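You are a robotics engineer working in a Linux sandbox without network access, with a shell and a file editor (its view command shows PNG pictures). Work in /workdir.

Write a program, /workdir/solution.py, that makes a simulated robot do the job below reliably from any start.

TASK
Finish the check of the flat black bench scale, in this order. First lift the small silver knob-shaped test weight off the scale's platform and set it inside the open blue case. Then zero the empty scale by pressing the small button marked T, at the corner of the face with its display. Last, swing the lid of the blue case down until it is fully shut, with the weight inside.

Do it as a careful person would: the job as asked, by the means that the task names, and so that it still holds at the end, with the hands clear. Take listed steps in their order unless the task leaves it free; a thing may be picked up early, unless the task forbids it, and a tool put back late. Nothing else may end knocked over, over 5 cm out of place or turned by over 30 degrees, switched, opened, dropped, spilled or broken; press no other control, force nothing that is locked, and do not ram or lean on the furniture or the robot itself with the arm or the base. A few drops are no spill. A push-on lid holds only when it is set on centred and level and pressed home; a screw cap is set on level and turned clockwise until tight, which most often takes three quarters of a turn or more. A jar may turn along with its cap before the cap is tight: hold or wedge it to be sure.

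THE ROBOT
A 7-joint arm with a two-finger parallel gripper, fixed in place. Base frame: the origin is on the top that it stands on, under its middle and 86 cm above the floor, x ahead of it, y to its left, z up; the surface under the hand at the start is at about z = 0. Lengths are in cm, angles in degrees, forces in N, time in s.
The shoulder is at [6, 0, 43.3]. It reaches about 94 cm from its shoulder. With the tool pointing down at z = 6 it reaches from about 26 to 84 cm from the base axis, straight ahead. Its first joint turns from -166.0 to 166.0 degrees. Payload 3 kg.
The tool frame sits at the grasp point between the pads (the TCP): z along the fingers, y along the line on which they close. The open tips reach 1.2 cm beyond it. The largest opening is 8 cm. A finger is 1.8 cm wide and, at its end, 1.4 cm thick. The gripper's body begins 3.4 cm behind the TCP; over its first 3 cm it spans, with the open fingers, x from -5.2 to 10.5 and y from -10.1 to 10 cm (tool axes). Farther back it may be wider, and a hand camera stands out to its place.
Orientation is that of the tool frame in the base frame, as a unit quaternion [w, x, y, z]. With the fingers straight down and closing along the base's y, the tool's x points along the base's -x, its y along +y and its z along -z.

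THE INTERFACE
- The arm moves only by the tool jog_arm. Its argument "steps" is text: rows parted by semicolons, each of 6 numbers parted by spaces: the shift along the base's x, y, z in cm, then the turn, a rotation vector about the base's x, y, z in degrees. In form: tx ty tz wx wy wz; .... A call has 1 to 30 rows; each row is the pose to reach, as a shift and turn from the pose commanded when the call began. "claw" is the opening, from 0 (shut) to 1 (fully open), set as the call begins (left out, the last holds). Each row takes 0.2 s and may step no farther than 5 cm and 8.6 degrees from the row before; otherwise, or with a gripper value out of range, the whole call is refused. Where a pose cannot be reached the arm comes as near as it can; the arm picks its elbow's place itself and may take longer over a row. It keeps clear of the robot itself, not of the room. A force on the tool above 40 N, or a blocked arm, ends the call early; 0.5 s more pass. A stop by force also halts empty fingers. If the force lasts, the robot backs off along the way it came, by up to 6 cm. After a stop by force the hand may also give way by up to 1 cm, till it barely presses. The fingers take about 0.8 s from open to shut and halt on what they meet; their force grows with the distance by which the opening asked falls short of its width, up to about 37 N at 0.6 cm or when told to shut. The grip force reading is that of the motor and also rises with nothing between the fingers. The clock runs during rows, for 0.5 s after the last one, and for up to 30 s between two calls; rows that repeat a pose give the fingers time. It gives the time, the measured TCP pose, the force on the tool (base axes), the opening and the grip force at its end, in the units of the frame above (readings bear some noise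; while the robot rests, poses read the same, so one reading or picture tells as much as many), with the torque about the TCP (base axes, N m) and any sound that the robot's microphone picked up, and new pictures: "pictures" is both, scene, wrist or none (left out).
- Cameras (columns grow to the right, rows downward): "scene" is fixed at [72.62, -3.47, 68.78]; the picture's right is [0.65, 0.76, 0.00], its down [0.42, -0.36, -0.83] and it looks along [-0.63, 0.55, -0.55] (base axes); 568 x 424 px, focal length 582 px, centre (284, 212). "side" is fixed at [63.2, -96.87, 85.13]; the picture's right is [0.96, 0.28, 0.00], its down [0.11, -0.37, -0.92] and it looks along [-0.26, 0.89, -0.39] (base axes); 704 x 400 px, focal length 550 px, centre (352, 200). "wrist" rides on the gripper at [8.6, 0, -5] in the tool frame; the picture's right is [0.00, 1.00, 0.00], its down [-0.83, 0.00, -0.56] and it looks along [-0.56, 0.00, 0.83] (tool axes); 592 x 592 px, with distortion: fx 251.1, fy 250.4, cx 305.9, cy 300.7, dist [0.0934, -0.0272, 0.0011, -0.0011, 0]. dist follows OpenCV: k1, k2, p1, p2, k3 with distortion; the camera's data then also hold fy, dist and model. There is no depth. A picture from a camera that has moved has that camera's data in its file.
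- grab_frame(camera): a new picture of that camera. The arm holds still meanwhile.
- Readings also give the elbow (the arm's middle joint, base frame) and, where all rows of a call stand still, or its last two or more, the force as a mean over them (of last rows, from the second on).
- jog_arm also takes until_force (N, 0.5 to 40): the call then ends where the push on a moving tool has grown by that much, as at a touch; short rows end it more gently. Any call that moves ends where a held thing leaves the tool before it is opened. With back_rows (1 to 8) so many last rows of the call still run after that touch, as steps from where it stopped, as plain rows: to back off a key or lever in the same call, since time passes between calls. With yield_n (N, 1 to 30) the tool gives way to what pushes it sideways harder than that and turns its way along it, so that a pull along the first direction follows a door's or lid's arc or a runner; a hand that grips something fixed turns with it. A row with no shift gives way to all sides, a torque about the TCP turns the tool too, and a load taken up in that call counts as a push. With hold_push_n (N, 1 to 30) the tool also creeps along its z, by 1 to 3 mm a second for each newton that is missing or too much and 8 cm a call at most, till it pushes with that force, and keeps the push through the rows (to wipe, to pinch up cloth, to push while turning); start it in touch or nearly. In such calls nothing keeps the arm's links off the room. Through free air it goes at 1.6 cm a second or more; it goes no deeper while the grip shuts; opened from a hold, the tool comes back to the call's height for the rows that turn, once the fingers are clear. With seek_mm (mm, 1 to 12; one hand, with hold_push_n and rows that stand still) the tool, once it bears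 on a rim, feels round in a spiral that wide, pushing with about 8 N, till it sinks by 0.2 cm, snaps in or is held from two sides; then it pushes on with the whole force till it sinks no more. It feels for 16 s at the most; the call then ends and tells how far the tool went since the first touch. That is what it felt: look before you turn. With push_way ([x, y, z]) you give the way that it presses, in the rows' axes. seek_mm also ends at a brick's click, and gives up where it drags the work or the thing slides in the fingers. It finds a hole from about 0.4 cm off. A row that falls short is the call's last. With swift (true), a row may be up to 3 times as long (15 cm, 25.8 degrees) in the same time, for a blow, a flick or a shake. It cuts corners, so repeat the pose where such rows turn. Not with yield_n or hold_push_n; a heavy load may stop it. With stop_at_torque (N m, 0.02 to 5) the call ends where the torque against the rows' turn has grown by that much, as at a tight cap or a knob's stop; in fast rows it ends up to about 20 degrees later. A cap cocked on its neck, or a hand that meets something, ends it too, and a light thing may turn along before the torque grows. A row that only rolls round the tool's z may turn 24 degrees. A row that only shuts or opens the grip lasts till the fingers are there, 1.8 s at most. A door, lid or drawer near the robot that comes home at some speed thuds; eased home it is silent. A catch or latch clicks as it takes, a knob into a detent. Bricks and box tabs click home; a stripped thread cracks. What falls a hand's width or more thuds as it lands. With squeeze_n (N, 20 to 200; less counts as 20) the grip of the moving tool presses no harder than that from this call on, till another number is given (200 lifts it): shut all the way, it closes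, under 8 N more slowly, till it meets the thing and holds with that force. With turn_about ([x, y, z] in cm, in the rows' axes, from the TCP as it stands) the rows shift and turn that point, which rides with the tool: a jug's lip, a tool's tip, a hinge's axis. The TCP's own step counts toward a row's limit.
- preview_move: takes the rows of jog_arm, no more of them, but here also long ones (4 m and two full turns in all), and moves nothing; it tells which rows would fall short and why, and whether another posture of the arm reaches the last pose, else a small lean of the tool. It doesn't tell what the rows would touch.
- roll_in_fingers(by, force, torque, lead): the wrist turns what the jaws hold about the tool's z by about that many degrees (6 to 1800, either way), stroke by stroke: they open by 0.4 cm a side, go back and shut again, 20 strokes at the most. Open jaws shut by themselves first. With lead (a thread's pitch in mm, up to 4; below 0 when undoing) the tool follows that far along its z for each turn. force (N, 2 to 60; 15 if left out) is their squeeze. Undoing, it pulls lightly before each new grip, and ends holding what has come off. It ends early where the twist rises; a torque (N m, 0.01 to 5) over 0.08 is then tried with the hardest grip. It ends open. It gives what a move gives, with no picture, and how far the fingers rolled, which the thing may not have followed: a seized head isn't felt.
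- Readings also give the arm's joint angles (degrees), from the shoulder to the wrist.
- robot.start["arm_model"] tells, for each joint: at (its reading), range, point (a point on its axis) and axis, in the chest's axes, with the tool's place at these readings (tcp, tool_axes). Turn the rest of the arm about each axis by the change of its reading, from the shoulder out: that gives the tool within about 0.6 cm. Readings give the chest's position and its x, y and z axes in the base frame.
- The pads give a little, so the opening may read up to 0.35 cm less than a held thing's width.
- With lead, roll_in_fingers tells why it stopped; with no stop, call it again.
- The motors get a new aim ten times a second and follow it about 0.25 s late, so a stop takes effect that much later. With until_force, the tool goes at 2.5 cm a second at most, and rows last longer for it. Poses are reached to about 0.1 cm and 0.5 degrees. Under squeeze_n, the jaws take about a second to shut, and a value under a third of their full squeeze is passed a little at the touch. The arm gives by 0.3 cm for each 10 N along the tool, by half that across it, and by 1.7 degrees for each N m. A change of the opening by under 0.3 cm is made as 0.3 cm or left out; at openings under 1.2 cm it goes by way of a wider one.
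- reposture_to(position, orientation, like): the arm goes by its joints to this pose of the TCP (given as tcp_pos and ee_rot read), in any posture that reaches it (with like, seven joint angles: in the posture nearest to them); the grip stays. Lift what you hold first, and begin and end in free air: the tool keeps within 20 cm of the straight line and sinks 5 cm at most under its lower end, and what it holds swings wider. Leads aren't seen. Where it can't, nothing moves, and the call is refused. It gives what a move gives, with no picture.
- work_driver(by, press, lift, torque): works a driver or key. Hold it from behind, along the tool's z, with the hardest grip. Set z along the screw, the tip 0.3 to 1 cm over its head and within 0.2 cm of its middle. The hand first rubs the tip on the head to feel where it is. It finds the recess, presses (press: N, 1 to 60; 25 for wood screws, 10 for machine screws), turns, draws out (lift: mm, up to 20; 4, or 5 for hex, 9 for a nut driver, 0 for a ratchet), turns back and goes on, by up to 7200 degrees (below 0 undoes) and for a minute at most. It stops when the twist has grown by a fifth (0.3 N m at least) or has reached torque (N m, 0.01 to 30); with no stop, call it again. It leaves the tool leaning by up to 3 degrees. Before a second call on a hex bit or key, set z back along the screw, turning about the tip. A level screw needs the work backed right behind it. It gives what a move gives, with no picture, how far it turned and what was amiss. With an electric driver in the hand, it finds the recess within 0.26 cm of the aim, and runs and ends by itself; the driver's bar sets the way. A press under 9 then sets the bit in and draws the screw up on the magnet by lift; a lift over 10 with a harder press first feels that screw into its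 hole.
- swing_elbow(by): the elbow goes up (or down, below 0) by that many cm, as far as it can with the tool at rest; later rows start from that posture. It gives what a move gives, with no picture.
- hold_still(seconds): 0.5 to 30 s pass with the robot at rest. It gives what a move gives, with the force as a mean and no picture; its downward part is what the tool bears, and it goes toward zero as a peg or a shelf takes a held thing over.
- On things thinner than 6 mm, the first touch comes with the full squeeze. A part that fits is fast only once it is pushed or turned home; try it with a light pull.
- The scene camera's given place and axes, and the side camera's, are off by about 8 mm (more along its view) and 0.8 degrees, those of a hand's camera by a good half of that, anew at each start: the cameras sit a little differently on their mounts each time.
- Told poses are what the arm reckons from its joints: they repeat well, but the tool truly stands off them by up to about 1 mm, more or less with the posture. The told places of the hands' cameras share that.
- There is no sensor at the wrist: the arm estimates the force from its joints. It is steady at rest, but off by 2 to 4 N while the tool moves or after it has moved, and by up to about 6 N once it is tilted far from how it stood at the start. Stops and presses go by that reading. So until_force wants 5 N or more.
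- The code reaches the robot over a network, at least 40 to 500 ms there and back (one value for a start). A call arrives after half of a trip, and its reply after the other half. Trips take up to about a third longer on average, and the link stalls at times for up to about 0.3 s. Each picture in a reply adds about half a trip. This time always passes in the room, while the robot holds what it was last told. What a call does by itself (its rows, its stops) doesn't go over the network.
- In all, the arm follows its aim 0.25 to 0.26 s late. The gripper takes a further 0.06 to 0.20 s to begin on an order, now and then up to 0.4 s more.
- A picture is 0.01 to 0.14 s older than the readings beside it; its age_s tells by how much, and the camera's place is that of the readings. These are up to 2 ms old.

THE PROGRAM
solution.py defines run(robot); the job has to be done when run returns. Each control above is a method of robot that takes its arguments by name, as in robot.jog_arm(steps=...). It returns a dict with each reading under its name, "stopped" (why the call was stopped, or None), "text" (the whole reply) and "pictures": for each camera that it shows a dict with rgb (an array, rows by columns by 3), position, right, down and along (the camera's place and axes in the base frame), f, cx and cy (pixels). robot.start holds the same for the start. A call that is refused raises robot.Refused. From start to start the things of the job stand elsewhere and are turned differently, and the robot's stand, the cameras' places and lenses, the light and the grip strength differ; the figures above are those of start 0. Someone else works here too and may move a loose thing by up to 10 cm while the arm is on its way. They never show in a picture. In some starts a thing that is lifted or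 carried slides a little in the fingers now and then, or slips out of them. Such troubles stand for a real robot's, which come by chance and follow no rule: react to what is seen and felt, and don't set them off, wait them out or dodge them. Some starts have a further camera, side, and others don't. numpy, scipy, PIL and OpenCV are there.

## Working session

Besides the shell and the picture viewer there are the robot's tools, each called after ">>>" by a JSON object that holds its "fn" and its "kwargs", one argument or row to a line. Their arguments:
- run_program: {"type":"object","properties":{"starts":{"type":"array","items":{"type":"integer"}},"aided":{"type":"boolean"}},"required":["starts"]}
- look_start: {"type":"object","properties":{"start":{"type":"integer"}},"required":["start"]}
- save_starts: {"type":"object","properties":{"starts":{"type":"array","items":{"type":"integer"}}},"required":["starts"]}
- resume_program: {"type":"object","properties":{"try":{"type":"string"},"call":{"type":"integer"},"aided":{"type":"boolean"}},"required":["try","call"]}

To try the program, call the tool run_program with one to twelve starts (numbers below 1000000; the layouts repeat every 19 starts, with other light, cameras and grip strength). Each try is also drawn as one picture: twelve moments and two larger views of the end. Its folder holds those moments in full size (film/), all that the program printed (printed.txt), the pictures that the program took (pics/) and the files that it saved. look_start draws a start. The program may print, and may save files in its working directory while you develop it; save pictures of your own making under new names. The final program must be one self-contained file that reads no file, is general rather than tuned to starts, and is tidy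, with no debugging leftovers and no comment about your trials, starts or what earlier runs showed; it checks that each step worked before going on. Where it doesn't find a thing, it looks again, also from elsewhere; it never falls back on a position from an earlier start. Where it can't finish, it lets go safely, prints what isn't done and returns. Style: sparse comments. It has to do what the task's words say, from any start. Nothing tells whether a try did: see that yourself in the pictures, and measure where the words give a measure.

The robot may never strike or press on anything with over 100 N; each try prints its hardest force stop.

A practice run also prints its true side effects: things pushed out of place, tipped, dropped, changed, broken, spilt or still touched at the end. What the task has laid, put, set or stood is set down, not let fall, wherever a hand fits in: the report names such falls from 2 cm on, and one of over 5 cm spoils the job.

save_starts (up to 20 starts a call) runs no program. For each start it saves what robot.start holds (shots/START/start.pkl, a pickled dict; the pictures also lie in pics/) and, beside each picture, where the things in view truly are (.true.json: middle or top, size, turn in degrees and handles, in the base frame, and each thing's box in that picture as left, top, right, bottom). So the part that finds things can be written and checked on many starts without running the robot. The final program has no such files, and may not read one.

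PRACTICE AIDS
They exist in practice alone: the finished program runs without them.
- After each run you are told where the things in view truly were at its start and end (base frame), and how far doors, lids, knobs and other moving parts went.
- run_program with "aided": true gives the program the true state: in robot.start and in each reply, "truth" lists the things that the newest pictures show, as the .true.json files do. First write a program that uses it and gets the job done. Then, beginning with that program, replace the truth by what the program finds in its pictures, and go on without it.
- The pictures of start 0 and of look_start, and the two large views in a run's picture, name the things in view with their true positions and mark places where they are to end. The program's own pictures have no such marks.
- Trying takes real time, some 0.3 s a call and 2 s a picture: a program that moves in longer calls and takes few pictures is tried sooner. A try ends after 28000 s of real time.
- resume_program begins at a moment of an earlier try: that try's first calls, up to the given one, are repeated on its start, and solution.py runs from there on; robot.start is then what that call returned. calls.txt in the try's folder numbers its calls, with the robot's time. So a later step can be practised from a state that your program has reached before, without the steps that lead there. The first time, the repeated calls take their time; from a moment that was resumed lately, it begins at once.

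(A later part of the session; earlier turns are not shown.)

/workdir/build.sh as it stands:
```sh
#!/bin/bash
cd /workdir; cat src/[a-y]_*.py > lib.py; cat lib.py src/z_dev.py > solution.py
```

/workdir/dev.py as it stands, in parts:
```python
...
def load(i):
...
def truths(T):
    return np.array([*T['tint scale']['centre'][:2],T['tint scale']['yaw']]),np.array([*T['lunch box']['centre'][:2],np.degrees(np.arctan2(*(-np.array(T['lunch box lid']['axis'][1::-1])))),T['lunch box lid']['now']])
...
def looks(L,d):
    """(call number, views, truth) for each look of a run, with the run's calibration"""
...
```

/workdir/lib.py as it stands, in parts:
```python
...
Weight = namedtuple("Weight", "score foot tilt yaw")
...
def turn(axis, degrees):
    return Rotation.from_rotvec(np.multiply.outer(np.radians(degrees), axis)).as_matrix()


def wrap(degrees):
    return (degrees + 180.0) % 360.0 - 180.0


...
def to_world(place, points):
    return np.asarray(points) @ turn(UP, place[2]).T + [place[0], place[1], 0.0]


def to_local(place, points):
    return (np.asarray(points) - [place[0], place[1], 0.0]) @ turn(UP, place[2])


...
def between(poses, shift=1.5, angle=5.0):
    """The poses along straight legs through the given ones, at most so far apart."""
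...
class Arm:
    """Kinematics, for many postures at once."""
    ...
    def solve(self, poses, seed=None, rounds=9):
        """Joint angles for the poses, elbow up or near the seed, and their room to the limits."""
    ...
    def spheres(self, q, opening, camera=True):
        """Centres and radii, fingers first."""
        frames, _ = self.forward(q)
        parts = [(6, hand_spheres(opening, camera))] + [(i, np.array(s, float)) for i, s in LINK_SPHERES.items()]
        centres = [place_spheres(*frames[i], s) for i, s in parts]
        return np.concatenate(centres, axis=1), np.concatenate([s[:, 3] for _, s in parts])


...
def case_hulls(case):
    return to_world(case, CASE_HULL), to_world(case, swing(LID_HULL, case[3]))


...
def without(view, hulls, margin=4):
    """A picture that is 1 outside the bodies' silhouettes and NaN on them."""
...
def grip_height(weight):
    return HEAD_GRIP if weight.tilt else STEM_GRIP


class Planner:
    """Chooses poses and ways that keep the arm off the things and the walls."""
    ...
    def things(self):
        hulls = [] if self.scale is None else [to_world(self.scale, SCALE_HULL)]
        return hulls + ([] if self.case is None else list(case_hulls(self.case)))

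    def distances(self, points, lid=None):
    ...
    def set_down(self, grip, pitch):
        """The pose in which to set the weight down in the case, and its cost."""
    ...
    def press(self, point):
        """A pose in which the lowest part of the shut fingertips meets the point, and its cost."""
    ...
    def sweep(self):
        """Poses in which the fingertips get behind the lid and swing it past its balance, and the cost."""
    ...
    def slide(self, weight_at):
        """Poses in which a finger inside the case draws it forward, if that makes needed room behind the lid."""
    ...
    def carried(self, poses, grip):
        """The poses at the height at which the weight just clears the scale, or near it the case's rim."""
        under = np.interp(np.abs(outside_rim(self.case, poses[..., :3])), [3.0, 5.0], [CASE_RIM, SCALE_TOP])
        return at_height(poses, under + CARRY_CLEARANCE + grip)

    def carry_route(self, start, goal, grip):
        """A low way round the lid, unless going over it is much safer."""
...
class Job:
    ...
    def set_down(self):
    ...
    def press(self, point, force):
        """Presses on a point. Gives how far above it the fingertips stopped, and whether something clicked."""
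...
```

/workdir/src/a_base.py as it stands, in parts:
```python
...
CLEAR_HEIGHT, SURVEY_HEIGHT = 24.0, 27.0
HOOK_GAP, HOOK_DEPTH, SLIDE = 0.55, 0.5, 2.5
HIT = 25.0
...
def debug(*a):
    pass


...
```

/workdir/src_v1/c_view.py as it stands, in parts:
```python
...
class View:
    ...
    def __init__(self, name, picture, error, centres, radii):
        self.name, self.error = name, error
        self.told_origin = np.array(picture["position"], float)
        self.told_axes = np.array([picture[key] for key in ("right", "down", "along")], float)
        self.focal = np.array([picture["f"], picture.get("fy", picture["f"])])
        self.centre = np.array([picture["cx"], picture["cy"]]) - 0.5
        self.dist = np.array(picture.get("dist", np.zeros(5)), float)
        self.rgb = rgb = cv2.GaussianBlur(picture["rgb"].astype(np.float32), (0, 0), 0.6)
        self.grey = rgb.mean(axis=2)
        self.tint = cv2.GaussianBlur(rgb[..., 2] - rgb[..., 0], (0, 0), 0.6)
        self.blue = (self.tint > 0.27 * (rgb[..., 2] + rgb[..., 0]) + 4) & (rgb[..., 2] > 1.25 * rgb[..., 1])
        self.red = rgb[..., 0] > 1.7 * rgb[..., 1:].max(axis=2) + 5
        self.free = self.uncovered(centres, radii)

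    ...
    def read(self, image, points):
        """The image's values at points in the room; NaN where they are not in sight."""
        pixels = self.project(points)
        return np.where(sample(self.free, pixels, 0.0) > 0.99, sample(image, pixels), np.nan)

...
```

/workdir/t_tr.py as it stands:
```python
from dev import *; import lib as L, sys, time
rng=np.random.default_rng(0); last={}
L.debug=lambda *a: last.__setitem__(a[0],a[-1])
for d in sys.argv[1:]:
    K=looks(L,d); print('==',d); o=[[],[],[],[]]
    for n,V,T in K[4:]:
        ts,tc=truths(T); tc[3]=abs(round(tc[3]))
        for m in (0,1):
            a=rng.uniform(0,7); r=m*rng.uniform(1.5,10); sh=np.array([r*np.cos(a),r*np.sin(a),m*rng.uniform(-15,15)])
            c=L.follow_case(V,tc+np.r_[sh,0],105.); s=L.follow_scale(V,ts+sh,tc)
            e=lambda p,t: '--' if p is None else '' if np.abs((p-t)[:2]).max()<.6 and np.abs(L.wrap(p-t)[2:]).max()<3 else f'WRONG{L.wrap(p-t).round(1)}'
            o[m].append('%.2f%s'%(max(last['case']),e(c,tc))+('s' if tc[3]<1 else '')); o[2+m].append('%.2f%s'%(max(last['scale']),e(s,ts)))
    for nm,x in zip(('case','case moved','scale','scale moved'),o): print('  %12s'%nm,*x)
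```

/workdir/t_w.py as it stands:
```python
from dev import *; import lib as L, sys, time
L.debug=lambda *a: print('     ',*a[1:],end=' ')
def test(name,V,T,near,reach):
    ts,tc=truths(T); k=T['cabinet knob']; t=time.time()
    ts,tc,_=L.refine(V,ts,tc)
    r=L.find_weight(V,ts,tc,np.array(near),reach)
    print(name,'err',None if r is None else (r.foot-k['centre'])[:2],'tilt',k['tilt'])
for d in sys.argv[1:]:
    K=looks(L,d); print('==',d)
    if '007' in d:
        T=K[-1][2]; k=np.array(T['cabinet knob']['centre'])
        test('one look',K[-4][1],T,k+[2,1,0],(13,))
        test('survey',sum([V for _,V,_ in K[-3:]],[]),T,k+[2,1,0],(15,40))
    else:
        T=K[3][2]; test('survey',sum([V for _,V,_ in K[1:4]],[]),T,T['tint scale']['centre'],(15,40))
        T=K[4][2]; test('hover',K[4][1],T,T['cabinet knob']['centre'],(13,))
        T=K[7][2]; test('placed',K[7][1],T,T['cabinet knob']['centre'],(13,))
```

```bash
cd /workdir && cat > t_bl.py <<'E'
from dev import *; import lib as L, sys
from scipy import ndimage
for d in sys.argv[1:]:
    try: K=looks(L,d)
    except Exception: continue
    if len(K)<5: continue
    S={}
    for n,V,T in K[1:]:
        ts,tc=truths(T)
        for v in V:
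            ins=np.isnan(L.without(v,L.case_hulls(tc),0)); i=ndimage.binary_erosion(ins,iterations=4)&(v.free>0); o=~ndimage.binary_dilation(ins,iterations=5)&(v.free>0)
            r,g,b=np.moveaxis(v.rgb,-1,0); c=(v.tint-4)/(r+b+1); h=b/(g+1e-3)
            S.setdefault(v.name,[[],[],[],[]]); s=S[v.name]; s[0].append(c[i]); s[1].append(c[o]); s[2].append(h[i]); s[3].append(h[o])
    print(d[5:],*[f"{n[:2]} in{np.percentile(np.concatenate(s[0]),[5,25,50])} out{np.percentile(np.concatenate(s[1]),[50,99,99.8])} h{np.percentile(np.concatenate(s[2]),[5])}" for n,s in S.items()])
E
python t_bl.py runs/005_* runs/006_* runs/007_*
```

```text
005_start13 sc in[0.24 0.31 0.33] out[-0.12  0.03  0.03] h[1.51] wr in[0.2  0.32 0.36] out[-0.12 -0.06 -0.03] h[1.54] si in[0.3  0.37 0.41] out[-0.11 -0.02  0.04] h[1.6]
005_start2 sc in[0.29 0.36 0.38] out[-0.09  0.08  0.09] h[1.55] wr in[0.26 0.33 0.38] out[-0.07 -0.01  0.08] h[1.52] si in[0.32 0.4  0.41] out[-0.08  0.07  0.1 ] h[1.61]
006_start0 sc in[0.33 0.4  0.43] out[-0.06  0.1   0.11] h[1.67] wr in[0.16 0.27 0.32] out[-0.12 -0.05 -0.02] h[1.42] si in[0.3  0.36 0.39] out[-0.09  0.07  0.08] h[1.64]
006_start1 sc in[0.25 0.33 0.36] out[-0.1   0.05  0.06] h[1.57] wr in[0.2  0.3  0.35] out[-0.09 -0.04 -0.02] h[1.42] si in[0.33 0.39 0.42] out[-0.08  0.01  0.02] h[1.63]
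006_start10 sc in[0.35 0.41 0.43] out[-0.04  0.03  0.11] h[1.66] wr in[0.3  0.39 0.43] out[-0.06  0.01  0.02] h[1.63] si in[0.33 0.4  0.42] out[-0.07  0.07  0.08] h[1.68]
006_start11 sc in[0.22 0.27 0.38] out[-0.1  -0.01 -0.01] h[1.44] wr in[0.22 0.31 0.36] out[-0.08 -0.02 -0.  ] h[1.47] si in[0.23 0.29 0.37] out[-0.1  -0.01  0.07] h[1.43]
006_start12 sc in[0.28 0.32 0.36] out[-0.07 -0.02 -0.02] h[1.54] wr in[0.21 0.28 0.34] out[-0.09 -0.03 -0.03] h[1.47] si in[0.3  0.35 0.37] out[-0.11 -0.02 -0.02] h[1.56]
006_start3 sc in[0.33 0.39 0.42] out[-0.07  0.04  0.09] h[1.66] wr in[0.31 0.4  0.44] out[-0.02  0.04  0.14] h[1.6] si in[0.3  0.36 0.39] out[-0.1   0.    0.07] h[1.64]
006_start4 sc in[0.11 0.21 0.3 ] out[-0.14 -0.08 -0.08] h[1.26] wr in[0.17 0.27 0.32] out[-0.11 -0.05 -0.03] h[1.39] si in[0.19 0.23 0.28] out[-0.14 -0.05  0.01] h[1.45]
006_start5 sc in[0.29 0.35 0.38] out[-0.07  0.09  0.1 ] h[1.56] wr in[0.19 0.26 0.33] out[-0.06  0.02  0.08] h[1.42] si in[0.29 0.36 0.39] out[-0.11 -0.01  0.07] h[1.59]
006_start6 sc in[0.29 0.33 0.36] out[-0.11  0.1   0.11] h[1.53] wr in[0.19 0.3  0.36] out[-0.08  0.44  0.46] h[1.35] si in[0.23 0.29 0.35] out[-0.1  -0.02 -0.02] h[1.44]
006_start7 sc in[0.3  0.35 0.38] out[-0.08 -0.    0.  ] h[1.6] wr in[0.22 0.32 0.36] out[-0.08 -0.03 -0.02] h[1.47] si in[0.25 0.33 0.35] out[-0.14  0.02  0.03] h[1.55]
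006_start8 sc in[0.25 0.33 0.35] out[-0.1   0.05  0.06] h[1.44] wr in[0.15 0.26 0.32] out[-0.13 -0.06 -0.04] h[1.33] si in[0.23 0.28 0.29] out[-0.12 -0.03  0.01] h[1.4]
006_start9 sc in[0.31 0.4  0.41] out[-0.08 -0.01 -0.01] h[1.58] wr in[0.24 0.32 0.37] out[-0.06 -0.02  0.04] h[1.46] si in[0.31 0.39 0.42] out[-0.05  0.01  0.02] h[1.58]
007_start14 sc in[0.36 0.41 0.44] out[-0.06  0.15  0.17] h[1.69] wr in[0.25 0.36 0.4 ] out[-0.06  0.    0.01] h[1.54] si in[0.22 0.31 0.36] out[-0.09  0.02  0.02] h[1.48]
007_start15 sc in[0.31 0.4  0.41] out[-0.04  0.1   0.17] h[1.6] wr in[0.26 0.36 0.41] out[-0.04  0.01  0.03] h[1.54] si in[0.35 0.39 0.4 ] out[-0.03  0.04  0.05] h[1.66]
007_start16 sc in[0.24 0.3  0.33] out[-0.11  0.12  0.14] h[1.59] wr in[0.16 0.26 0.32] out[-0.08 -0.02 -0.01] h[1.34] si in[0.25 0.31 0.34] out[-0.12 -0.02 -0.02] h[1.48]
007_start17 sc in[0.25 0.33 0.34] out[-0.15  0.06  0.07] h[1.49] wr in[0.28 0.34 0.38] out[-0.08 -0.02 -0.02] h[1.61] si in[0.2  0.24 0.26] out[-0.16 -0.07 -0.07] h[1.44]
007_start18 sc in[0.18 0.26 0.32] out[-0.12 -0.03 -0.03] h[1.37] wr in[0.12 0.24 0.3 ] out[-0.12 -0.06 -0.06] h[1.25] si in[0.23 0.27 0.32] out[-0.09  0.05  0.05] h[1.44]
007_start19 sc in[0.32 0.35 0.37] out[-0.08 -0.01 -0.01] h[1.61] wr in[0.25 0.32 0.35] out[-0.11 -0.05 -0.04] h[1.56] si in[0.25 0.35 0.38] out[-0.1  -0.01  0.  ] h[1.56]
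007_start21 sc in[0.34 0.39 0.43] out[-0.05  0.09  0.1 ] h[1.68] wr in[0.27 0.35 0.4 ] out[-0.06 -0.01  0.01] h[1.59] si in[0.32 0.39 0.41] out[-0.08 -0.01 -0.01] h[1.65]
007_start23 sc in[0.24 0.32 0.41] out[-0.01  0.14  0.16] h[1.43] wr in[0.34 0.4  0.44] out[-0.01  0.04  0.05] h[1.66] si in[0.29 0.34 0.42] out[0.   0.1  0.15] h[1.54]
007_start25 sc in[0.27 0.33 0.37] out[-0.07  0.08  0.15] h[1.52] wr in[0.16 0.26 0.32] out[-0.09 -0.03 -0.02] h[1.27] si in[0.27 0.36 0.38] out[-0.09 -0.01 -0.01] h[1.51]
007_start28 sc in[0.27 0.34 0.38] out[-0.11  0.    0.02] h[1.47] wr in[0.24 0.3  0.33] out[-0.09 -0.03 -0.02] h[1.41] si in[0.24 0.29 0.32] out[-0.14  0.04  0.07] h[1.46]
```

```bash
cd /workdir && python - <<'E'
def sub(path, old, new, count=1):
    s=open(path).read(); assert old in s, (path, old[:60]); open(path,'w').write(s.replace(old,new,count))
sub('src/c_view.py','''        self.blue = (self.tint > 0.27 * (rgb[..., 2] + rgb[..., 0]) + 4) & (rgb[..., 2] > 1.25 * rgb[..., 1])
''','''        chroma = (self.tint - 4) / (rgb[..., 2] + rgb[..., 0] + 1)
        cast = np.median(np.append(chroma[chroma < 0.15], 0.0))
        self.blue = (chroma > cast + 0.28) & (rgb[..., 2] > 1.25 * rgb[..., 1])
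''')
E
./build.sh; export OMP_NUM_THREADS=1 OPENBLAS_NUM_THREADS=1
(python t_tr.py runs/006_start[045] > v/w1.txt 2>&1 & (python t_tr.py runs/006_start8 runs/006_start11;  python t_w.py runs/007_start16 runs/007_start28) > v/w2.txt 2>&1; wait); cat v/w1.txt v/w2.txt
cat > t_plan.py <<'E'
from dev import *; import lib as L, time, sys
def tg(P,poses,op,lid=None,touching=True):
    q,room=P.arm.solve(np.atleast_2d(poses)); c,r=P.arm.spheres(q,op); f=12 if touching else 0; gap=(P.distances(c[:,f:],lid)-r[f:]).min(); l=L.to_local(P.scale,c)
    return '[gap %.1f wall %.1f room %.0f]'%(gap,min((40.7-l[...,0]-r).min(),(27.3-l[...,1]-r).min()),room.min())
def setup(i):
    s,T=load(i); arm=L.Arm(s); ts,tc=truths(T); P=L.Planner(arm); P.scale,P.case=ts,tc
    R=L.turn(L.UP,ts[2]); c=np.r_[ts[:2],0]
    P.edges=[(R[:,0],R[:,0]@c+35.2,True),(R[:,1],R[:,1]@c+25.1,True),(-R[:,1],-R[:,1]@c+28.5,False)]
    P.indoors=np.vstack(P.things())
    return s,T,P
def plan(P,w,name):
    t=time.time(); tc=P.case.copy(); g=L.grip_height(w)
    pick,c=P.pick(w); place,_=P.set_down(g,pick[5])
    way=P.carry_route(P.carried(pick,g),place,g)
    pr,c2=P.press(L.to_world(P.scale,L.BUTTON)); sl=P.slide(place)
    if sl is not None:
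        print('   slide',L.to_local(tc,sl[0][:3]),tg(P,sl[0],0),tg(P,sl[1],0)); P.case=sl[2]
    S,c3=P.sweep(); h=S[0]; al=L.to_local(P.case,h[:3])[0].round(1)
    sw=[tg(P,S[i],0,a) for i,a in ((0,105),(9,52))]; P.case=tc
    print(name,'pick p%.0f'%pick[5],tg(P,pick,5),'place',L.to_local(tc,place[:3])[:2],'%.0f'%L.wrap(place[3]-tc[2]-90),tg(P,place,5),'%.0f'%c,'carry',len(way),'z%.0f'%max(w[2] for w in way),tg(P,L.between(way),1.5,touching=True),
      '\n     press p%.0f'%pr[5],tg(P,pr,0),'hook',al,'%.0f'%L.wrap(h[3]-tc[2]-90),h[4:].round(),*sw,'%.0f'%c3,'t%.0f'%(time.time()-t))
if __name__=='__main__':
  for i in map(int,sys.argv[1:]):
    s,T,P=setup(i); plan(P,L.Weight(1,np.r_[T['cabinet knob']['centre'][:2],1.8],0,0),i)
E
(python t_plan.py 0 1 2 3 4 5 6 7 8 9 > v/w1.txt 2>&1 & python t_plan.py 10 11 12 13 14 15 16 17 18 > v/w2.txt 2>&1; wait); cat v/w1.txt v/w2.txt
```

```text
== runs/006_start0
          case 0.69 0.70 0.55 0.59 0.74 0.67 0.74 0.62s 0.79s
    case moved 0.69 0.70 0.55 0.59 0.74 0.67 0.74 0.63s 0.80s
         scale 0.83 0.89 0.75 0.74 0.85 0.85 0.88 0.92 0.92
   scale moved 0.83 0.89 0.75 0.74 0.83 0.84 0.88 0.92 0.92
== runs/006_start4
          case 0.71 0.62 0.65 0.62 0.68 0.68 0.72 0.71s 0.84s
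    case moved 0.71 0.62 0.65 0.63 0.68 0.68 0.72 0.70s 0.84s
         scale 0.91 0.88 0.91 0.92 0.88 0.88 0.94 0.86 0.92
   scale moved 0.91 0.88 0.91 0.92 0.88 0.89 0.94 0.86 0.92
== runs/006_start5
          case 0.75 0.75 0.52 0.61 0.76 0.75 0.62 0.68s 0.76s
    case moved 0.75 0.78 0.52 0.61 0.76 0.75 0.62 0.67s 0.73s
         scale 0.84 0.73 0.93 0.93 0.85 0.87 0.96 0.93 0.96
   scale moved 0.84 0.73 0.93 0.93 0.85 0.87 0.96 0.93 0.96
== runs/006_start8
          case 0.69 0.58 0.51 0.57 0.58 0.61 0.76 0.53s 0.73s
    case moved 0.69 0.58 0.51 0.57 0.59 0.61 0.76 0.53s 0.73s
         scale 0.88 0.84 0.90 0.90 0.83 0.84 0.95 0.90 0.92
   scale moved 0.88 0.84 0.90 0.90 0.83 0.85 0.95 0.87 0.92
== runs/006_start11
          case 0.79 0.79 0.67 0.76 0.77 0.78 0.73 0.67s 0.68s
    case moved 0.79 0.79 0.67 0.76 0.76 0.78 0.73 0.67s 0.68s
         scale 0.91 0.93 0.83 0.91 0.90 0.90 0.92 0.89 0.90
   scale moved 0.91 0.93 0.83 0.91 0.90 0.90 0.92 0.31-- 0.90
== runs/007_start16
      (0.26, [41.7, 53.7, 0.4], 115.0, 340.0) (0.15, [54.5, 48.7, 0.0], 115.0, 220.0) (0.13, [50.3, 53.0, 0.0], 115.0, 240.0) one look err [-0.2  0.3] tilt 115
      (0.3, [41.9, 53.3, 0.4], 115.0, 100.0) (0.24, [56.6, 46.2, 0.0], 115.0, 340.0) (0.23, [56.3, 45.2, 0.4], 115.0, 340.0) survey err [ 0.  -0.1] tilt 115
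== runs/007_start28
      (0.29, [38.3, 49.9, 0.4], 115.0, 240.0) (0.16, [38.3, 63.8, 0.0], 0.0, 0.0) (0.13, [42.4, 63.7, 0.0], 115.0, 200.0) one look err [ 0.2 -0.8] tilt 117
      (0.29, [38.3, 50.5, 0.4], 115.0, 80.0) (0.23, [26.8, 38.3, 1.8], 0.0, 0.0) (0.21, [56.0, 46.2, 0.0], 115.0, 220.0) survey err [ 0.2 -0.2] tilt 117
0 pick p-8 [gap 4.2 wall 10.3 room 24] place [0. 0.] -0 [gap 1.6 wall 5.8 room 42] 3 carry 51 z8 [gap 1.2 wall 5.8 room 23] 
     press p0 [gap 3.8 wall 25.7 room 32] hook 0.0 0 [ 0. -0.] [gap 2.4 wall 9.2 room 54] [gap 2.6 wall 9.1 room 62] 0 t2
   slide [-0.  -4.   3.8] [gap 2.8 wall 14.0 room 48] [gap 2.8 wall 13.8 room 43]
1 pick p0 [gap 5.6 wall 10.8 room 23] place [0. 0.] -24 [gap 2.0 wall 14.5 room 49] 1 carry 36 z8 [gap 2.7 wall 3.1 room 22] 
     press p0 [gap 3.8 wall 24.5 room 30] hook -0.0 0 [  0. -24.] [gap 2.0 wall 5.5 room 42] [gap 2.6 wall 14.3 room 57] 2 t1
2 pick p0 [gap 3.3 wall 21.9 room 18] place [-3.  0.] 0 [gap 1.8 wall 6.1 room 48] 1 carry 24 z8 [gap 2.2 wall 6.1 room 17] 
     press p0 [gap 4.7 wall 24.8 room 22] hook -3.0 15 [-0. -0.] [gap 2.3 wall 6.6 room 58] [gap 2.4 wall 6.3 room 50] 0 t1
3 pick p-8 [gap 2.7 wall 22.1 room 21] place [-3. -0.] -12 [gap 1.5 wall 5.5 room 44] 4 carry 42 z8 [gap 1.6 wall 5.5 room 19] 
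     press p-16 [gap 3.1 wall 26.5 room 7] hook 0.0 0 [ 0. -0.] [gap 2.4 wall 17.4 room 42] [gap 2.6 wall 7.6 room 60] 0 t1
4 pick p0 [gap 5.3 wall 17.4 room 38] place [0. 0.] -24 [gap 2.0 wall 5.3 room 8] 1 carry 22 z8 [gap 2.7 wall 5.3 room 8] 
     press p0 [gap 4.8 wall 25.7 room 32] hook 3.0 0 [ 0. -0.] [gap 2.4 wall 1.5 room 45] [gap 2.6 wall 6.9 room 35] 0 t1
5 pick p-8 [gap 4.1 wall 22.7 room 13] place [0. 0.] -24 [gap 1.8 wall 6.4 room 28] 4 carry 57 z8 [gap 1.5 wall 5.0 room 15] 
     press p-16 [gap 3.3 wall 24.7 room 6] hook 0.0 -15 [ 0. -0.] [gap 2.0 wall 19.1 room 12] [gap 2.2 wall 10.3 room 18] 0 t1
6 pick p8 [gap 5.3 wall 19.1 room 27] place [ 0.  -1.3] 144 [gap 1.4 wall 5.1 room 42] 4 carry 59 z8 [gap 1.3 wall 3.8 room 25] 
     press p0 [gap 2.2 wall 25.7 room 32] hook 0.0 0 [ 0. -0.] [gap 2.4 wall 19.1 room 34] [gap 2.6 wall 7.6 room 42] 0 t1
   slide [-0.  -4.   3.8] [gap 2.8 wall 6.0 room 46] [gap 2.8 wall 5.5 room 42]
7 pick p8 [gap 4.9 wall 9.0 room 15] place [0. 0.] 0 [gap 1.7 wall 6.6 room 50] 3 carry 35 z8 [gap 2.4 wall 3.1 room 14] 
     press p0 [gap 4.8 wall 23.7 room 19] hook 3.0 0 [  0. -34.] [gap 1.7 wall 3.8 room 26] [gap 2.6 wall 9.6 room 50] 4 t1
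8 pick p0 [gap 5.8 wall 22.6 room 27] place [0. 0.] -24 [gap 2.0 wall 10.8 room 46] 0 carry 23 z8 [gap 2.7 wall 10.8 room 26] 
     press p0 [gap 4.8 wall 24.5 room 30] hook 0.0 -30 [  6. -10.] [gap 2.0 wall 3.2 room 48] [gap 2.2 wall 8.9 room 59] 1 t1
   slide [-0.  -4.   3.8] [gap 2.8 wall 13.5 room 51] [gap 2.8 wall 17.5 room 46]
9 pick p0 [gap 5.6 wall 15.1 room 23] place [0. 0.] -24 [gap 2.0 wall 9.6 room 46] 1 carry 38 z8 [gap 2.7 wall 9.6 room 21] 
     press p0 [gap 4.8 wall 25.7 room 32] hook -3.0 0 [  0. -34.] [gap 1.7 wall 1.2 room 29] [gap 2.6 wall 8.9 room 62] 5 t1
10 pick p0 [gap 5.7 wall 10.7 room 37] place [0. 0.] -24 [gap 2.0 wall 11.7 room 50] 1 carry 23 z8 [gap 2.7 wall 10.7 room 36] 
     press p0 [gap 3.0 wall 24.5 room 30] hook 5.5 15 [ -6. -23.] [gap 2.2 wall 4.9 room 37] [gap 2.2 wall 13.2 room 53] 3 t1
11 pick p-8 [gap 5.7 wall 16.8 room 17] place [0. 0.] -24 [gap 1.8 wall 5.9 room 42] 3 carry 50 z8 [gap 1.3 wall 5.9 room 18] 
     press p-16 [gap 2.2 wall 24.0 room 8] hook -0.0 0 [ 0. -0.] [gap 2.4 wall 21.2 room 17] [gap 2.6 wall 10.0 room 20] 0 t2
12 pick p0 [gap 5.7 wall 21.9 room 30] place [0. 0.] 24 [gap 2.0 wall 9.8 room 42] 1 carry 27 z8 [gap 2.7 wall 9.8 room 29] 
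     press p0 [gap 4.8 wall 25.7 room 32] hook 3.0 0 [ 0. -0.] [gap 2.4 wall 3.8 room 43] [gap 2.6 wall 8.9 room 33] 0 t1
   slide [-0.  -4.   3.8] [gap 2.8 wall 3.7 room 49] [gap 2.8 wall 3.3 room 50]
13 pick p0 [gap 5.7 wall 8.6 room 29] place [0. 0.] -24 [gap 2.0 wall 4.9 room 44] 1 carry 28 z8 [gap 2.7 wall 3.8 room 28] 
     press p0 [gap 4.7 wall 24.8 room 22] hook 3.0 0 [  0. -34.] [gap 1.7 wall 1.3 room 36] [gap 2.6 wall 7.2 room 63] 4 t1
14 pick p-8 [gap 3.9 wall 21.7 room 21] place [-3. -0.] -24 [gap 1.4 wall 5.4 room 40] 4 carry 36 z8 [gap 1.4 wall 5.4 room 22] 
     press p0 [gap 4.8 wall 25.7 room 32] hook 0.0 -0 [ 0. -0.] [gap 2.4 wall 8.6 room 52] [gap 2.6 wall 6.7 room 59] 0 t1
15 pick p0 [gap 5.8 wall 22.4 room 27] place [0. 0.] -24 [gap 2.0 wall 6.2 room 45] 0 carry 27 z8 [gap 2.7 wall 6.2 room 26] 
     press p0 [gap 4.8 wall 25.7 room 32] hook -3.0 0 [ 0. -0.] [gap 2.4 wall 2.7 room 54] [gap 2.6 wall 6.4 room 63] 0 t1
16 pick p8 [gap 1.6 wall 15.3 room 39] place [-0.  -1.3] 144 [gap 1.4 wall 5.3 room 43] 5 carry 51 z8 [gap 1.5 wall 5.3 room 38] 
     press p0 [gap 2.0 wall 24.5 room 30] hook 0.0 -0 [ 0. -0.] [gap 2.4 wall 19.3 room 31] [gap 2.6 wall 7.8 room 33] 0 t1
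17 pick p0 [gap 4.3 wall 23.2 room 17] place [0. 0.] -24 [gap 2.0 wall 8.0 room 48] 0 carry 34 z8 [gap 2.7 wall 8.0 room 15] 
     press p0 [gap 4.2 wall 24.5 room 30] hook -3.0 0 [ 0. -0.] [gap 2.4 wall 3.4 room 61] [gap 2.6 wall 7.7 room 55] 0 t1
18 pick p8 [gap 5.2 wall 17.3 room 27] place [-0.  -1.3] 144 [gap 1.4 wall 4.1 room 41] 4 carry 68 z8 [gap 1.4 wall 4.1 room 26] 
     press p0 [gap 4.7 wall 24.8 room 22] hook 0.0 0 [ 0. -0.] [gap 2.4 wall 8.5 room 35] [gap 2.6 wall 5.2 room 41] 0 t1
```

```bash
cd /workdir && sed -i 's/0.55, 0.5, 2.5/0.55, 0.5, 2.8/' src/a_base.py && ./build.sh && cat > rep.py <<'E'
"""Compact per-run summary from debug.txt"""
import sys, re, numpy as np
for d in sys.argv[1:]:
    L=open(d+'/debug.txt').read().splitlines(); print('==',d)
    out=[]; cs=[]; ss=[]; ws=[]
    for l in L:
        if l.startswith('identify'): out.append('id '+re.findall(r"\{'scale[^}]*\}",l)[0].replace("'scale': ",'').replace("'case': ",''))
        elif l.startswith('case'): cs.append(max(eval(l[l.rindex('['):])))
        elif l.startswith('scale'): ss.append(max(eval(l[l.rindex('['):])))
        elif l.startswith('weight'): ws.append('/'.join(re.findall(r'\((-?0\.\d+),',l)[:2]))
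        elif re.match(r'(width|set down|pressed|slide|cpu|Trace|SURPRISE|HOOK)',l): out.append(l.strip()[:140 if l[0] in 'SH' else 24])
        elif l.startswith('  #') and ('stopped' in l and 'until_force=6' not in l or 'reach' in l or 'leant' in l or 'thud' in l): out.append('\n   !!'+l[:330]+'\n')
    t=[l.split()[2] for l in L if l.startswith('  #') and 'jog' in l][-1:]
    print(' | '.join(out),'t',*t); print('   case',min(cs,default=0),'scale',min(ss,default=0),'weight',*ws)
    for nm in ('cabinet knob','lunch box \\(','tint scale','electrical'):
        z=[re.findall(r'\[(.*?)\], \S+ (\w+)',l)[0] for l in L if re.search('TRUE '+nm,l)]
        if len(z)>1 and nm[0]!='c': print('  ',nm[:9],'moved',*[np.linalg.norm(np.array(eval(k[0]))-eval(z[0][0])).round(1) for k in z[1:]])
        elif z and nm[0]=='c': print('   knob',' '.join(f"{k[0].replace(', ','/')}t{k[1]}" for k in z))
E
```

```text
(no output)
```

>>> {"fn": "run_program", "kwargs": {
  "starts": [38,39,40,41,42,43,44,45,46,47,48,49],
  "aided": true
}}

```text
start 38: the program ran to its end; ended at 169 s after 64 calls; force stops 0; side effects: none; picture: runs/008_start38/film.png
truly, at the start (base frame, cm): cabinet knob middle [7.8, 45.7, 3.2], turned 87.0 degrees; lunch box top [33.4, 58.3, 0.4], turned 97.0 degrees; tint scale tare button middle [25.4, 38.0, 1.9], slid to -0.0 (shut 0.0, open 0.2); lunch box lid middle [22.3, 56.9, 11.0], turned to 105.0 degrees (shut 0.0, open 105.0); tint scale middle [15.4, 40.2, 0.9], turned 45.0 degrees
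truly, at the end (base frame, cm): tint scale tare button middle [25.4, 38.0, 1.9], slid to -0.0 (shut 0.0, open 0.2); lunch box lid middle [33.6, 58.3, 6.7], turned to -0.0 degrees (shut 0.0, open 105.0); tint scale middle [15.4, 40.2, 0.9], turned 45.0 degrees; lunch box middle [33.4, 58.3, 2.2], turned 97.0 degrees; electrical tape roll middle [28.3, 28.3, 1.0], turned -135.0 degrees
truly, parts that move: tint scale tare button slides from 0 (shut) to 2 (open) mm: -0 at the start, -0 to 1.5 on the way, -0 at the end; lunch box lid turns from 0 (shut) to 105 (open) degrees: 105 at the start, -0 to 105 on the way, -0 at the end

start 39: the program ran to its end; ended at 136 s after 67 calls; force stops 0; side effects: none; picture: runs/008_start39/film.png
truly, at the start (base frame, cm): cabinet knob middle [9.6, 37.3, 3.2], turned 162.0 degrees; lunch box top [31.0, 52.9, 0.4], turned -48.0 degrees; tint scale tare button middle [28.9, 34.5, 1.9], slid to -0.0 (shut 0.0, open 0.2); lunch box lid middle [39.3, 60.4, 11.0], turned to 105.0 degrees (shut 0.0, open 105.0); tint scale middle [19.0, 36.7, 0.9], turned 45.0 degrees; lunch box middle [31.0, 52.9, 2.2], turned -48.0 degrees
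truly, at the end (base frame, cm): tint scale tare button middle [28.9, 34.5, 1.9], slid to -0.0 (shut 0.0, open 0.2); lunch box lid middle [28.5, 50.7, 6.7], turned to -0.0 degrees (shut 0.0, open 105.0); tint scale middle [19.0, 36.7, 0.9], turned 45.0 degrees; lunch box middle [28.7, 50.9, 2.2], turned -48.0 degrees; electrical tape roll middle [31.8, 24.8, 1.0], turned -135.0 degrees
truly, parts that move: tint scale tare button slides from 0 (shut) to 2 (open) mm: -0 at the start, -0 to 1.3 on the way, -0 at the end; lunch box lid turns from 0 (shut) to 105 (open) degrees: 105 at the start, -0 to 105 on the way, -0 at the end

start 40: the program ran to its end; ended at 115 s after 59 calls; force stops 0; side effects: none; picture: runs/008_start40/film.png
truly, at the start (base frame, cm): cabinet knob middle [19.8, 31.4, 3.2], turned -51.0 degrees; lunch box top [39.5, 47.9, 0.4], turned 47.0 degrees; tint scale tare button middle [25.4, 30.9, 1.9], slid to -0.0 (shut 0.0, open 0.2); lunch box lid middle [31.4, 55.6, 11.0], turned to 105.0 degrees (shut 0.0, open 105.0); electrical tape roll middle [28.3, 21.2, 1.0], turned -135.0 degrees; lunch box middle [39.5, 47.9, 2.2], turned 47.0 degrees; tint scale middle [15.4, 33.1, 0.9], turned 45.0 degrees
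truly, at the end (base frame, cm): tint scale tare button middle [25.4, 30.9, 1.9], slid to -0.0 (shut 0.0, open 0.2); lunch box lid middle [39.7, 47.7, 6.7], turned to -0.0 degrees (shut 0.0, open 105.0); tint scale middle [15.4, 33.1, 0.9], turned 45.0 degrees; lunch box middle [39.5, 47.9, 2.2], turned 47.0 degrees; electrical tape roll middle [28.3, 21.2, 1.0], turned -135.0 degrees
truly, parts that move: tint scale tare button slides from 0 (shut) to 2 (open) mm: -0 at the start, -0 to 1.5 on the way, -0 at the end; lunch box lid turns from 0 (shut) to 105 (open) degrees: 105 at the start, -0 to 105 on the way, -0 at the end

start 41: the program ran to its end; ended at 161 s after 64 calls; force stops 0; side effects: none; picture: runs/008_start41/film.png
truly, at the start (base frame, cm): cabinet knob middle [22.2, 40.3, 3.2], turned -44.0 degrees; lunch box top [37.7, 55.1, 0.4], turned 115.0 degrees; tint scale tare button middle [25.4, 38.0, 1.9], slid to -0.0 (shut 0.0, open 0.2); lunch box lid middle [27.6, 50.3, 11.0], turned to 105.0 degrees (shut 0.0, open 105.0); electrical tape roll middle [28.3, 28.3, 1.0], turned -135.0 degrees
truly, at the end (base frame, cm): lunch box top [37.8, 55.2, 0.4], turned 115.0 degrees; tint scale tare button middle [25.4, 38.0, 1.9], slid to -0.0 (shut 0.0, open 0.2); lunch box lid middle [38.0, 55.3, 6.7], turned to -0.0 degrees (shut 0.0, open 105.0); tint scale middle [15.4, 40.2, 0.9], turned 45.0 degrees; lunch box middle [37.8, 55.2, 2.2], turned 115.0 degrees; electrical tape roll middle [28.3, 28.3, 1.0], turned -135.0 degrees
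truly, parts that move: tint scale tare button slides from 0 (shut) to 2 (open) mm: -0 at the start, -0 to 1.5 on the way, -0 at the end; lunch box lid turns from 0 (shut) to 105 (open) degrees: 105 at the start, -0 to 105 on the way, -0 at the end

start 42: the program ran to its end; ended at 114 s after 56 calls; force stops 0; side effects: none; picture: runs/008_start42/film.png
truly, at the start (base frame, cm): cabinet knob middle [20.4, 44.9, 3.2], turned 10.0 degrees; lunch box top [28.4, 62.9, 0.4], turned -107.0 degrees; tint scale tare button middle [25.4, 38.0, 1.9], slid to -0.0 (shut 0.0, open 0.2); lunch box lid middle [39.1, 59.7, 11.0], turned to 105.0 degrees (shut 0.0, open 105.0); tint scale middle [15.4, 40.2, 0.9], turned 45.0 degrees; lunch box middle [28.4, 62.9, 2.2], turned -107.0 degrees
truly, at the end (base frame, cm): tint scale tare button middle [25.4, 38.0, 1.9], slid to -0.0 (shut 0.0, open 0.2); lunch box lid middle [28.2, 63.0, 6.7], turned to -0.0 degrees (shut 0.0, open 105.0); tint scale middle [15.4, 40.2, 0.9], turned 45.0 degrees; lunch box middle [28.4, 63.0, 2.2], turned -107.0 degrees; electrical tape roll middle [28.3, 28.3, 1.0], turned -135.0 degrees
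truly, parts that move: tint scale tare button slides from 0 (shut) to 2 (open) mm: -0 at the start, -0 to 1.6 on the way, -0 at the end; lunch box lid turns from 0 (shut) to 105 (open) degrees: 105 at the start, -0 to 105 on the way, -0 at the end

start 43: the program ran to its end; ended at 137 s after 61 calls; force stops 0; side effects: none; picture: runs/008_start43/film.png
truly, at the start (base frame, cm): cabinet knob middle [23.3, 33.5, 3.2], turned 131.0 degrees; lunch box top [35.7, 53.1, 0.4], turned 176.0 degrees; tint scale tare button middle [28.9, 34.5, 1.9], slid to -0.0 (shut 0.0, open 0.2); lunch box lid middle [34.8, 42.0, 11.0], turned to 105.0 degrees (shut 0.0, open 105.0); tint scale middle [19.0, 36.7, 0.9], turned 45.0 degrees; lunch box middle [35.7, 53.1, 2.2], turned 176.0 degrees; electrical tape roll middle [31.8, 24.8, 1.0], turned -135.0 degrees
truly, at the end (base frame, cm): tint scale tare button middle [28.9, 34.5, 1.9], slid to -0.0 (shut 0.0, open 0.2); lunch box lid middle [35.7, 53.4, 6.7], turned to -0.0 degrees (shut 0.0, open 105.0); tint scale middle [19.0, 36.7, 0.9], turned 45.0 degrees; lunch box middle [35.7, 53.2, 2.2], turned 176.0 degrees; electrical tape roll middle [31.8, 24.8, 1.0], turned -135.0 degrees
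truly, parts that move: tint scale tare button slides from 0 (shut) to 2 (open) mm: -0 at the start, -0 to 1.7 on the way, -0 at the end; lunch box lid turns from 0 (shut) to 105 (open) degrees: 105 at the start, -0 to 105 on the way, -0 at the end

start 44: the program ran to its end; ended at 133 s after 61 calls; force stops 0; side effects: none; picture: runs/008_start44/film.png
truly, at the start (base frame, cm): cabinet knob middle [14.4, 36.5, 3.2], turned 53.0 degrees; lunch box top [39.4, 53.1, 0.4], turned 135.0 degrees; tint scale tare button middle [25.4, 38.0, 1.9], slid to -0.0 (shut 0.0, open 0.2); lunch box lid middle [31.5, 45.2, 11.0], turned to 105.0 degrees (shut 0.0, open 105.0); tint scale middle [15.4, 40.2, 0.9], turned 45.0 degrees; electrical tape roll middle [28.3, 28.3, 1.0], turned -135.0 degrees; lunch box middle [39.4, 53.1, 2.2], turned 135.0 degrees
truly, at the end (base frame, cm): tint scale tare button middle [25.4, 38.0, 1.9], slid to -0.0 (shut 0.0, open 0.2); lunch box lid middle [39.6, 53.4, 6.7], turned to -0.0 degrees (shut 0.0, open 105.0); tint scale middle [15.4, 40.2, 0.9], turned 45.0 degrees; lunch box middle [39.4, 53.2, 2.2], turned 135.0 degrees; electrical tape roll middle [28.3, 28.3, 1.0], turned -135.0 degrees
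truly, parts that move: tint scale tare button slides from 0 (shut) to 2 (open) mm: -0 at the start, -0 to 1.6 on the way, -0 at the end; lunch box lid turns from 0 (shut) to 105 (open) degrees: 105 at the start, -0 to 105 on the way, -0 at the end

start 45: the program ran to its end; ended at 127 s after 67 calls; force stops 0; side effects: none; picture: runs/008_start45/film.png
truly, at the start (base frame, cm): cabinet knob middle [28.0, 20.7, 3.2], turned 35.0 degrees; lunch box top [57.7, 23.1, 0.4], turned -97.0 degrees; tint scale tare button middle [39.8, 3.9, 1.9], slid to -0.0 (shut 0.0, open 0.2); lunch box lid middle [68.8, 21.7, 11.0], turned to 105.0 degrees (shut 0.0, open 105.0)
truly, at the end (base frame, cm): tint scale tare button middle [39.8, 3.9, 1.9], slid to -0.0 (shut 0.0, open 0.2); lunch box lid middle [53.3, 24.0, 6.7], turned to -0.0 degrees (shut 0.0, open 105.0); tint scale middle [34.3, 12.5, 0.9], turned 0.0 degrees; lunch box middle [53.6, 24.0, 2.2], turned -99.0 degrees; electrical tape roll middle [35.0, -5.0, 1.0], turned 180.0 degrees
truly, parts that move: tint scale tare button slides from 0 (shut) to 2 (open) mm: -0 at the start, -0 to 1.6 on the way, -0 at the end; lunch box lid turns from 0 (shut) to 105 (open) degrees: 105 at the start, -0 to 105 on the way, -0 at the end

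start 46: the program ran to its end; ended at 119 s after 58 calls; force stops 0; side effects: none; picture: runs/008_start46/film.png
truly, at the start (base frame, cm): cabinet knob middle [25.8, 35.1, 3.2], turned 149.0 degrees; lunch box top [34.2, 54.7, 0.4], turned 6.0 degrees; tint scale tare button middle [28.9, 34.5, 1.9], slid to -0.0 (shut 0.0, open 0.2); lunch box lid middle [33.0, 65.9, 11.0], turned to 105.0 degrees (shut 0.0, open 105.0); tint scale middle [19.0, 36.7, 0.9], turned 45.0 degrees; electrical tape roll middle [31.8, 24.8, 1.0], turned -135.0 degrees
truly, at the end (base frame, cm): tint scale tare button middle [28.9, 34.5, 1.9], slid to -0.0 (shut 0.0, open 0.2); lunch box lid middle [34.3, 54.5, 6.7], turned to -0.0 degrees (shut 0.0, open 105.0); tint scale middle [19.0, 36.7, 0.9], turned 45.0 degrees; lunch box middle [34.2, 54.8, 2.2], turned 6.0 degrees; electrical tape roll middle [31.8, 24.8, 1.0], turned -135.0 degrees
truly, parts that move: tint scale tare button slides from 0 (shut) to 2 (open) mm: -0 at the start, -0 to 1.6 on the way, -0 at the end; lunch box lid turns from 0 (shut) to 105 (open) degrees: 105 at the start, -0 to 105 on the way, -0 at the end

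start 47: the program ran to its end; ended at 141 s after 67 calls; force stops 0; side effects: none; picture: runs/008_start47/film.png
truly, at the start (base frame, cm): cabinet knob middle [8.6, 37.3, 3.2], turned -66.0 degrees; lunch box top [43.7, 48.4, 0.4], turned -40.0 degrees; tint scale tare button middle [25.4, 38.0, 1.9], slid to -0.0 (shut 0.0, open 0.2); lunch box lid middle [50.8, 57.0, 11.0], turned to 105.0 degrees (shut 0.0, open 105.0); electrical tape roll middle [28.3, 28.3, 1.0], turned -135.0 degrees
truly, at the end (base frame, cm): tint scale tare button middle [25.4, 38.0, 1.9], slid to -0.0 (shut 0.0, open 0.2); lunch box lid middle [40.7, 44.1, 6.7], turned to -0.0 degrees (shut 0.0, open 105.0); tint scale middle [15.4, 40.2, 0.9], turned 45.0 degrees; electrical tape roll middle [28.3, 28.3, 1.0], turned -135.0 degrees; lunch box middle [40.9, 44.3, 2.2], turned -38.0 degrees
truly, parts that move: tint scale tare button slides from 0 (shut) to 2 (open) mm: -0 at the start, -0 to 1.6 on the way, -0 at the end; lunch box lid turns from 0 (shut) to 105 (open) degrees: 105 at the start, -0 to 105 on the way, -0 at the end

start 48: the program ran to its end; ended at 193 s after 72 calls; force stops 0; side effects: none; picture: runs/008_start48/film.png
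truly, at the start (base frame, cm): cabinet knob middle [16.7, 44.6, 3.2], turned -9.0 degrees; lunch box top [37.5, 47.5, 0.4], turned -66.0 degrees; tint scale tare button middle [28.9, 34.5, 1.9], slid to -0.0 (shut 0.0, open 0.2); lunch box lid middle [47.8, 52.0, 11.0], turned to 105.0 degrees (shut 0.0, open 105.0); tint scale middle [19.0, 36.7, 0.9], turned 45.0 degrees
truly, at the end (base frame, cm): lunch box top [37.1, 47.5, 0.4], turned -68.0 degrees; tint scale tare button middle [28.9, 34.5, 1.9], slid to -0.0 (shut 0.0, open 0.2); lunch box lid middle [36.9, 47.4, 6.7], turned to -0.0 degrees (shut 0.0, open 105.0); tint scale middle [19.0, 36.7, 0.9], turned 45.0 degrees; lunch box middle [37.1, 47.5, 2.2], turned -68.0 degrees; electrical tape roll middle [31.8, 24.8, 1.0], turned -135.0 degrees
truly, parts that move: tint scale tare button slides from 0 (shut) to 2 (open) mm: -0 at the start, -0 to 1.6 on the way, -0 at the end; lunch box lid turns from 0 (shut) to 105 (open) degrees: 105 at the start, -0 to 105 on the way, -0 at the end

start 49: the program ran to its end; ended at 137 s after 64 calls; force stops 0; side effects: none; picture: runs/008_start49/film.png
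truly, at the start (base frame, cm): cabinet knob middle [11.4, 40.0, 3.2], turned -28.0 degrees; lunch box top [46.0, 43.2, 0.4], turned 146.0 degrees; tint scale tare button middle [25.4, 38.0, 1.9], slid to -0.0 (shut 0.0, open 0.2); lunch box lid middle [39.7, 34.0, 11.0], turned to 105.0 degrees (shut 0.0, open 105.0); tint scale middle [15.4, 40.2, 0.9], turned 45.0 degrees
truly, at the end (base frame, cm): tint scale tare button middle [25.4, 38.0, 1.9], slid to -0.0 (shut 0.0, open 0.2); lunch box lid middle [46.2, 43.5, 6.7], turned to -0.0 degrees (shut 0.0, open 105.0); tint scale middle [15.4, 40.2, 0.9], turned 45.0 degrees; electrical tape roll middle [28.3, 28.3, 1.0], turned -135.0 degrees; lunch box middle [46.1, 43.2, 2.2], turned 146.0 degrees
truly, parts that move: tint scale tare button slides from 0 (shut) to 2 (open) mm: -0 at the start, -0 to 1.6 on the way, -0 at the end; lunch box lid turns from 0 (shut) to 105 (open) degrees: 105 at the start, -0 to 105 on the way, -0 at the end
```

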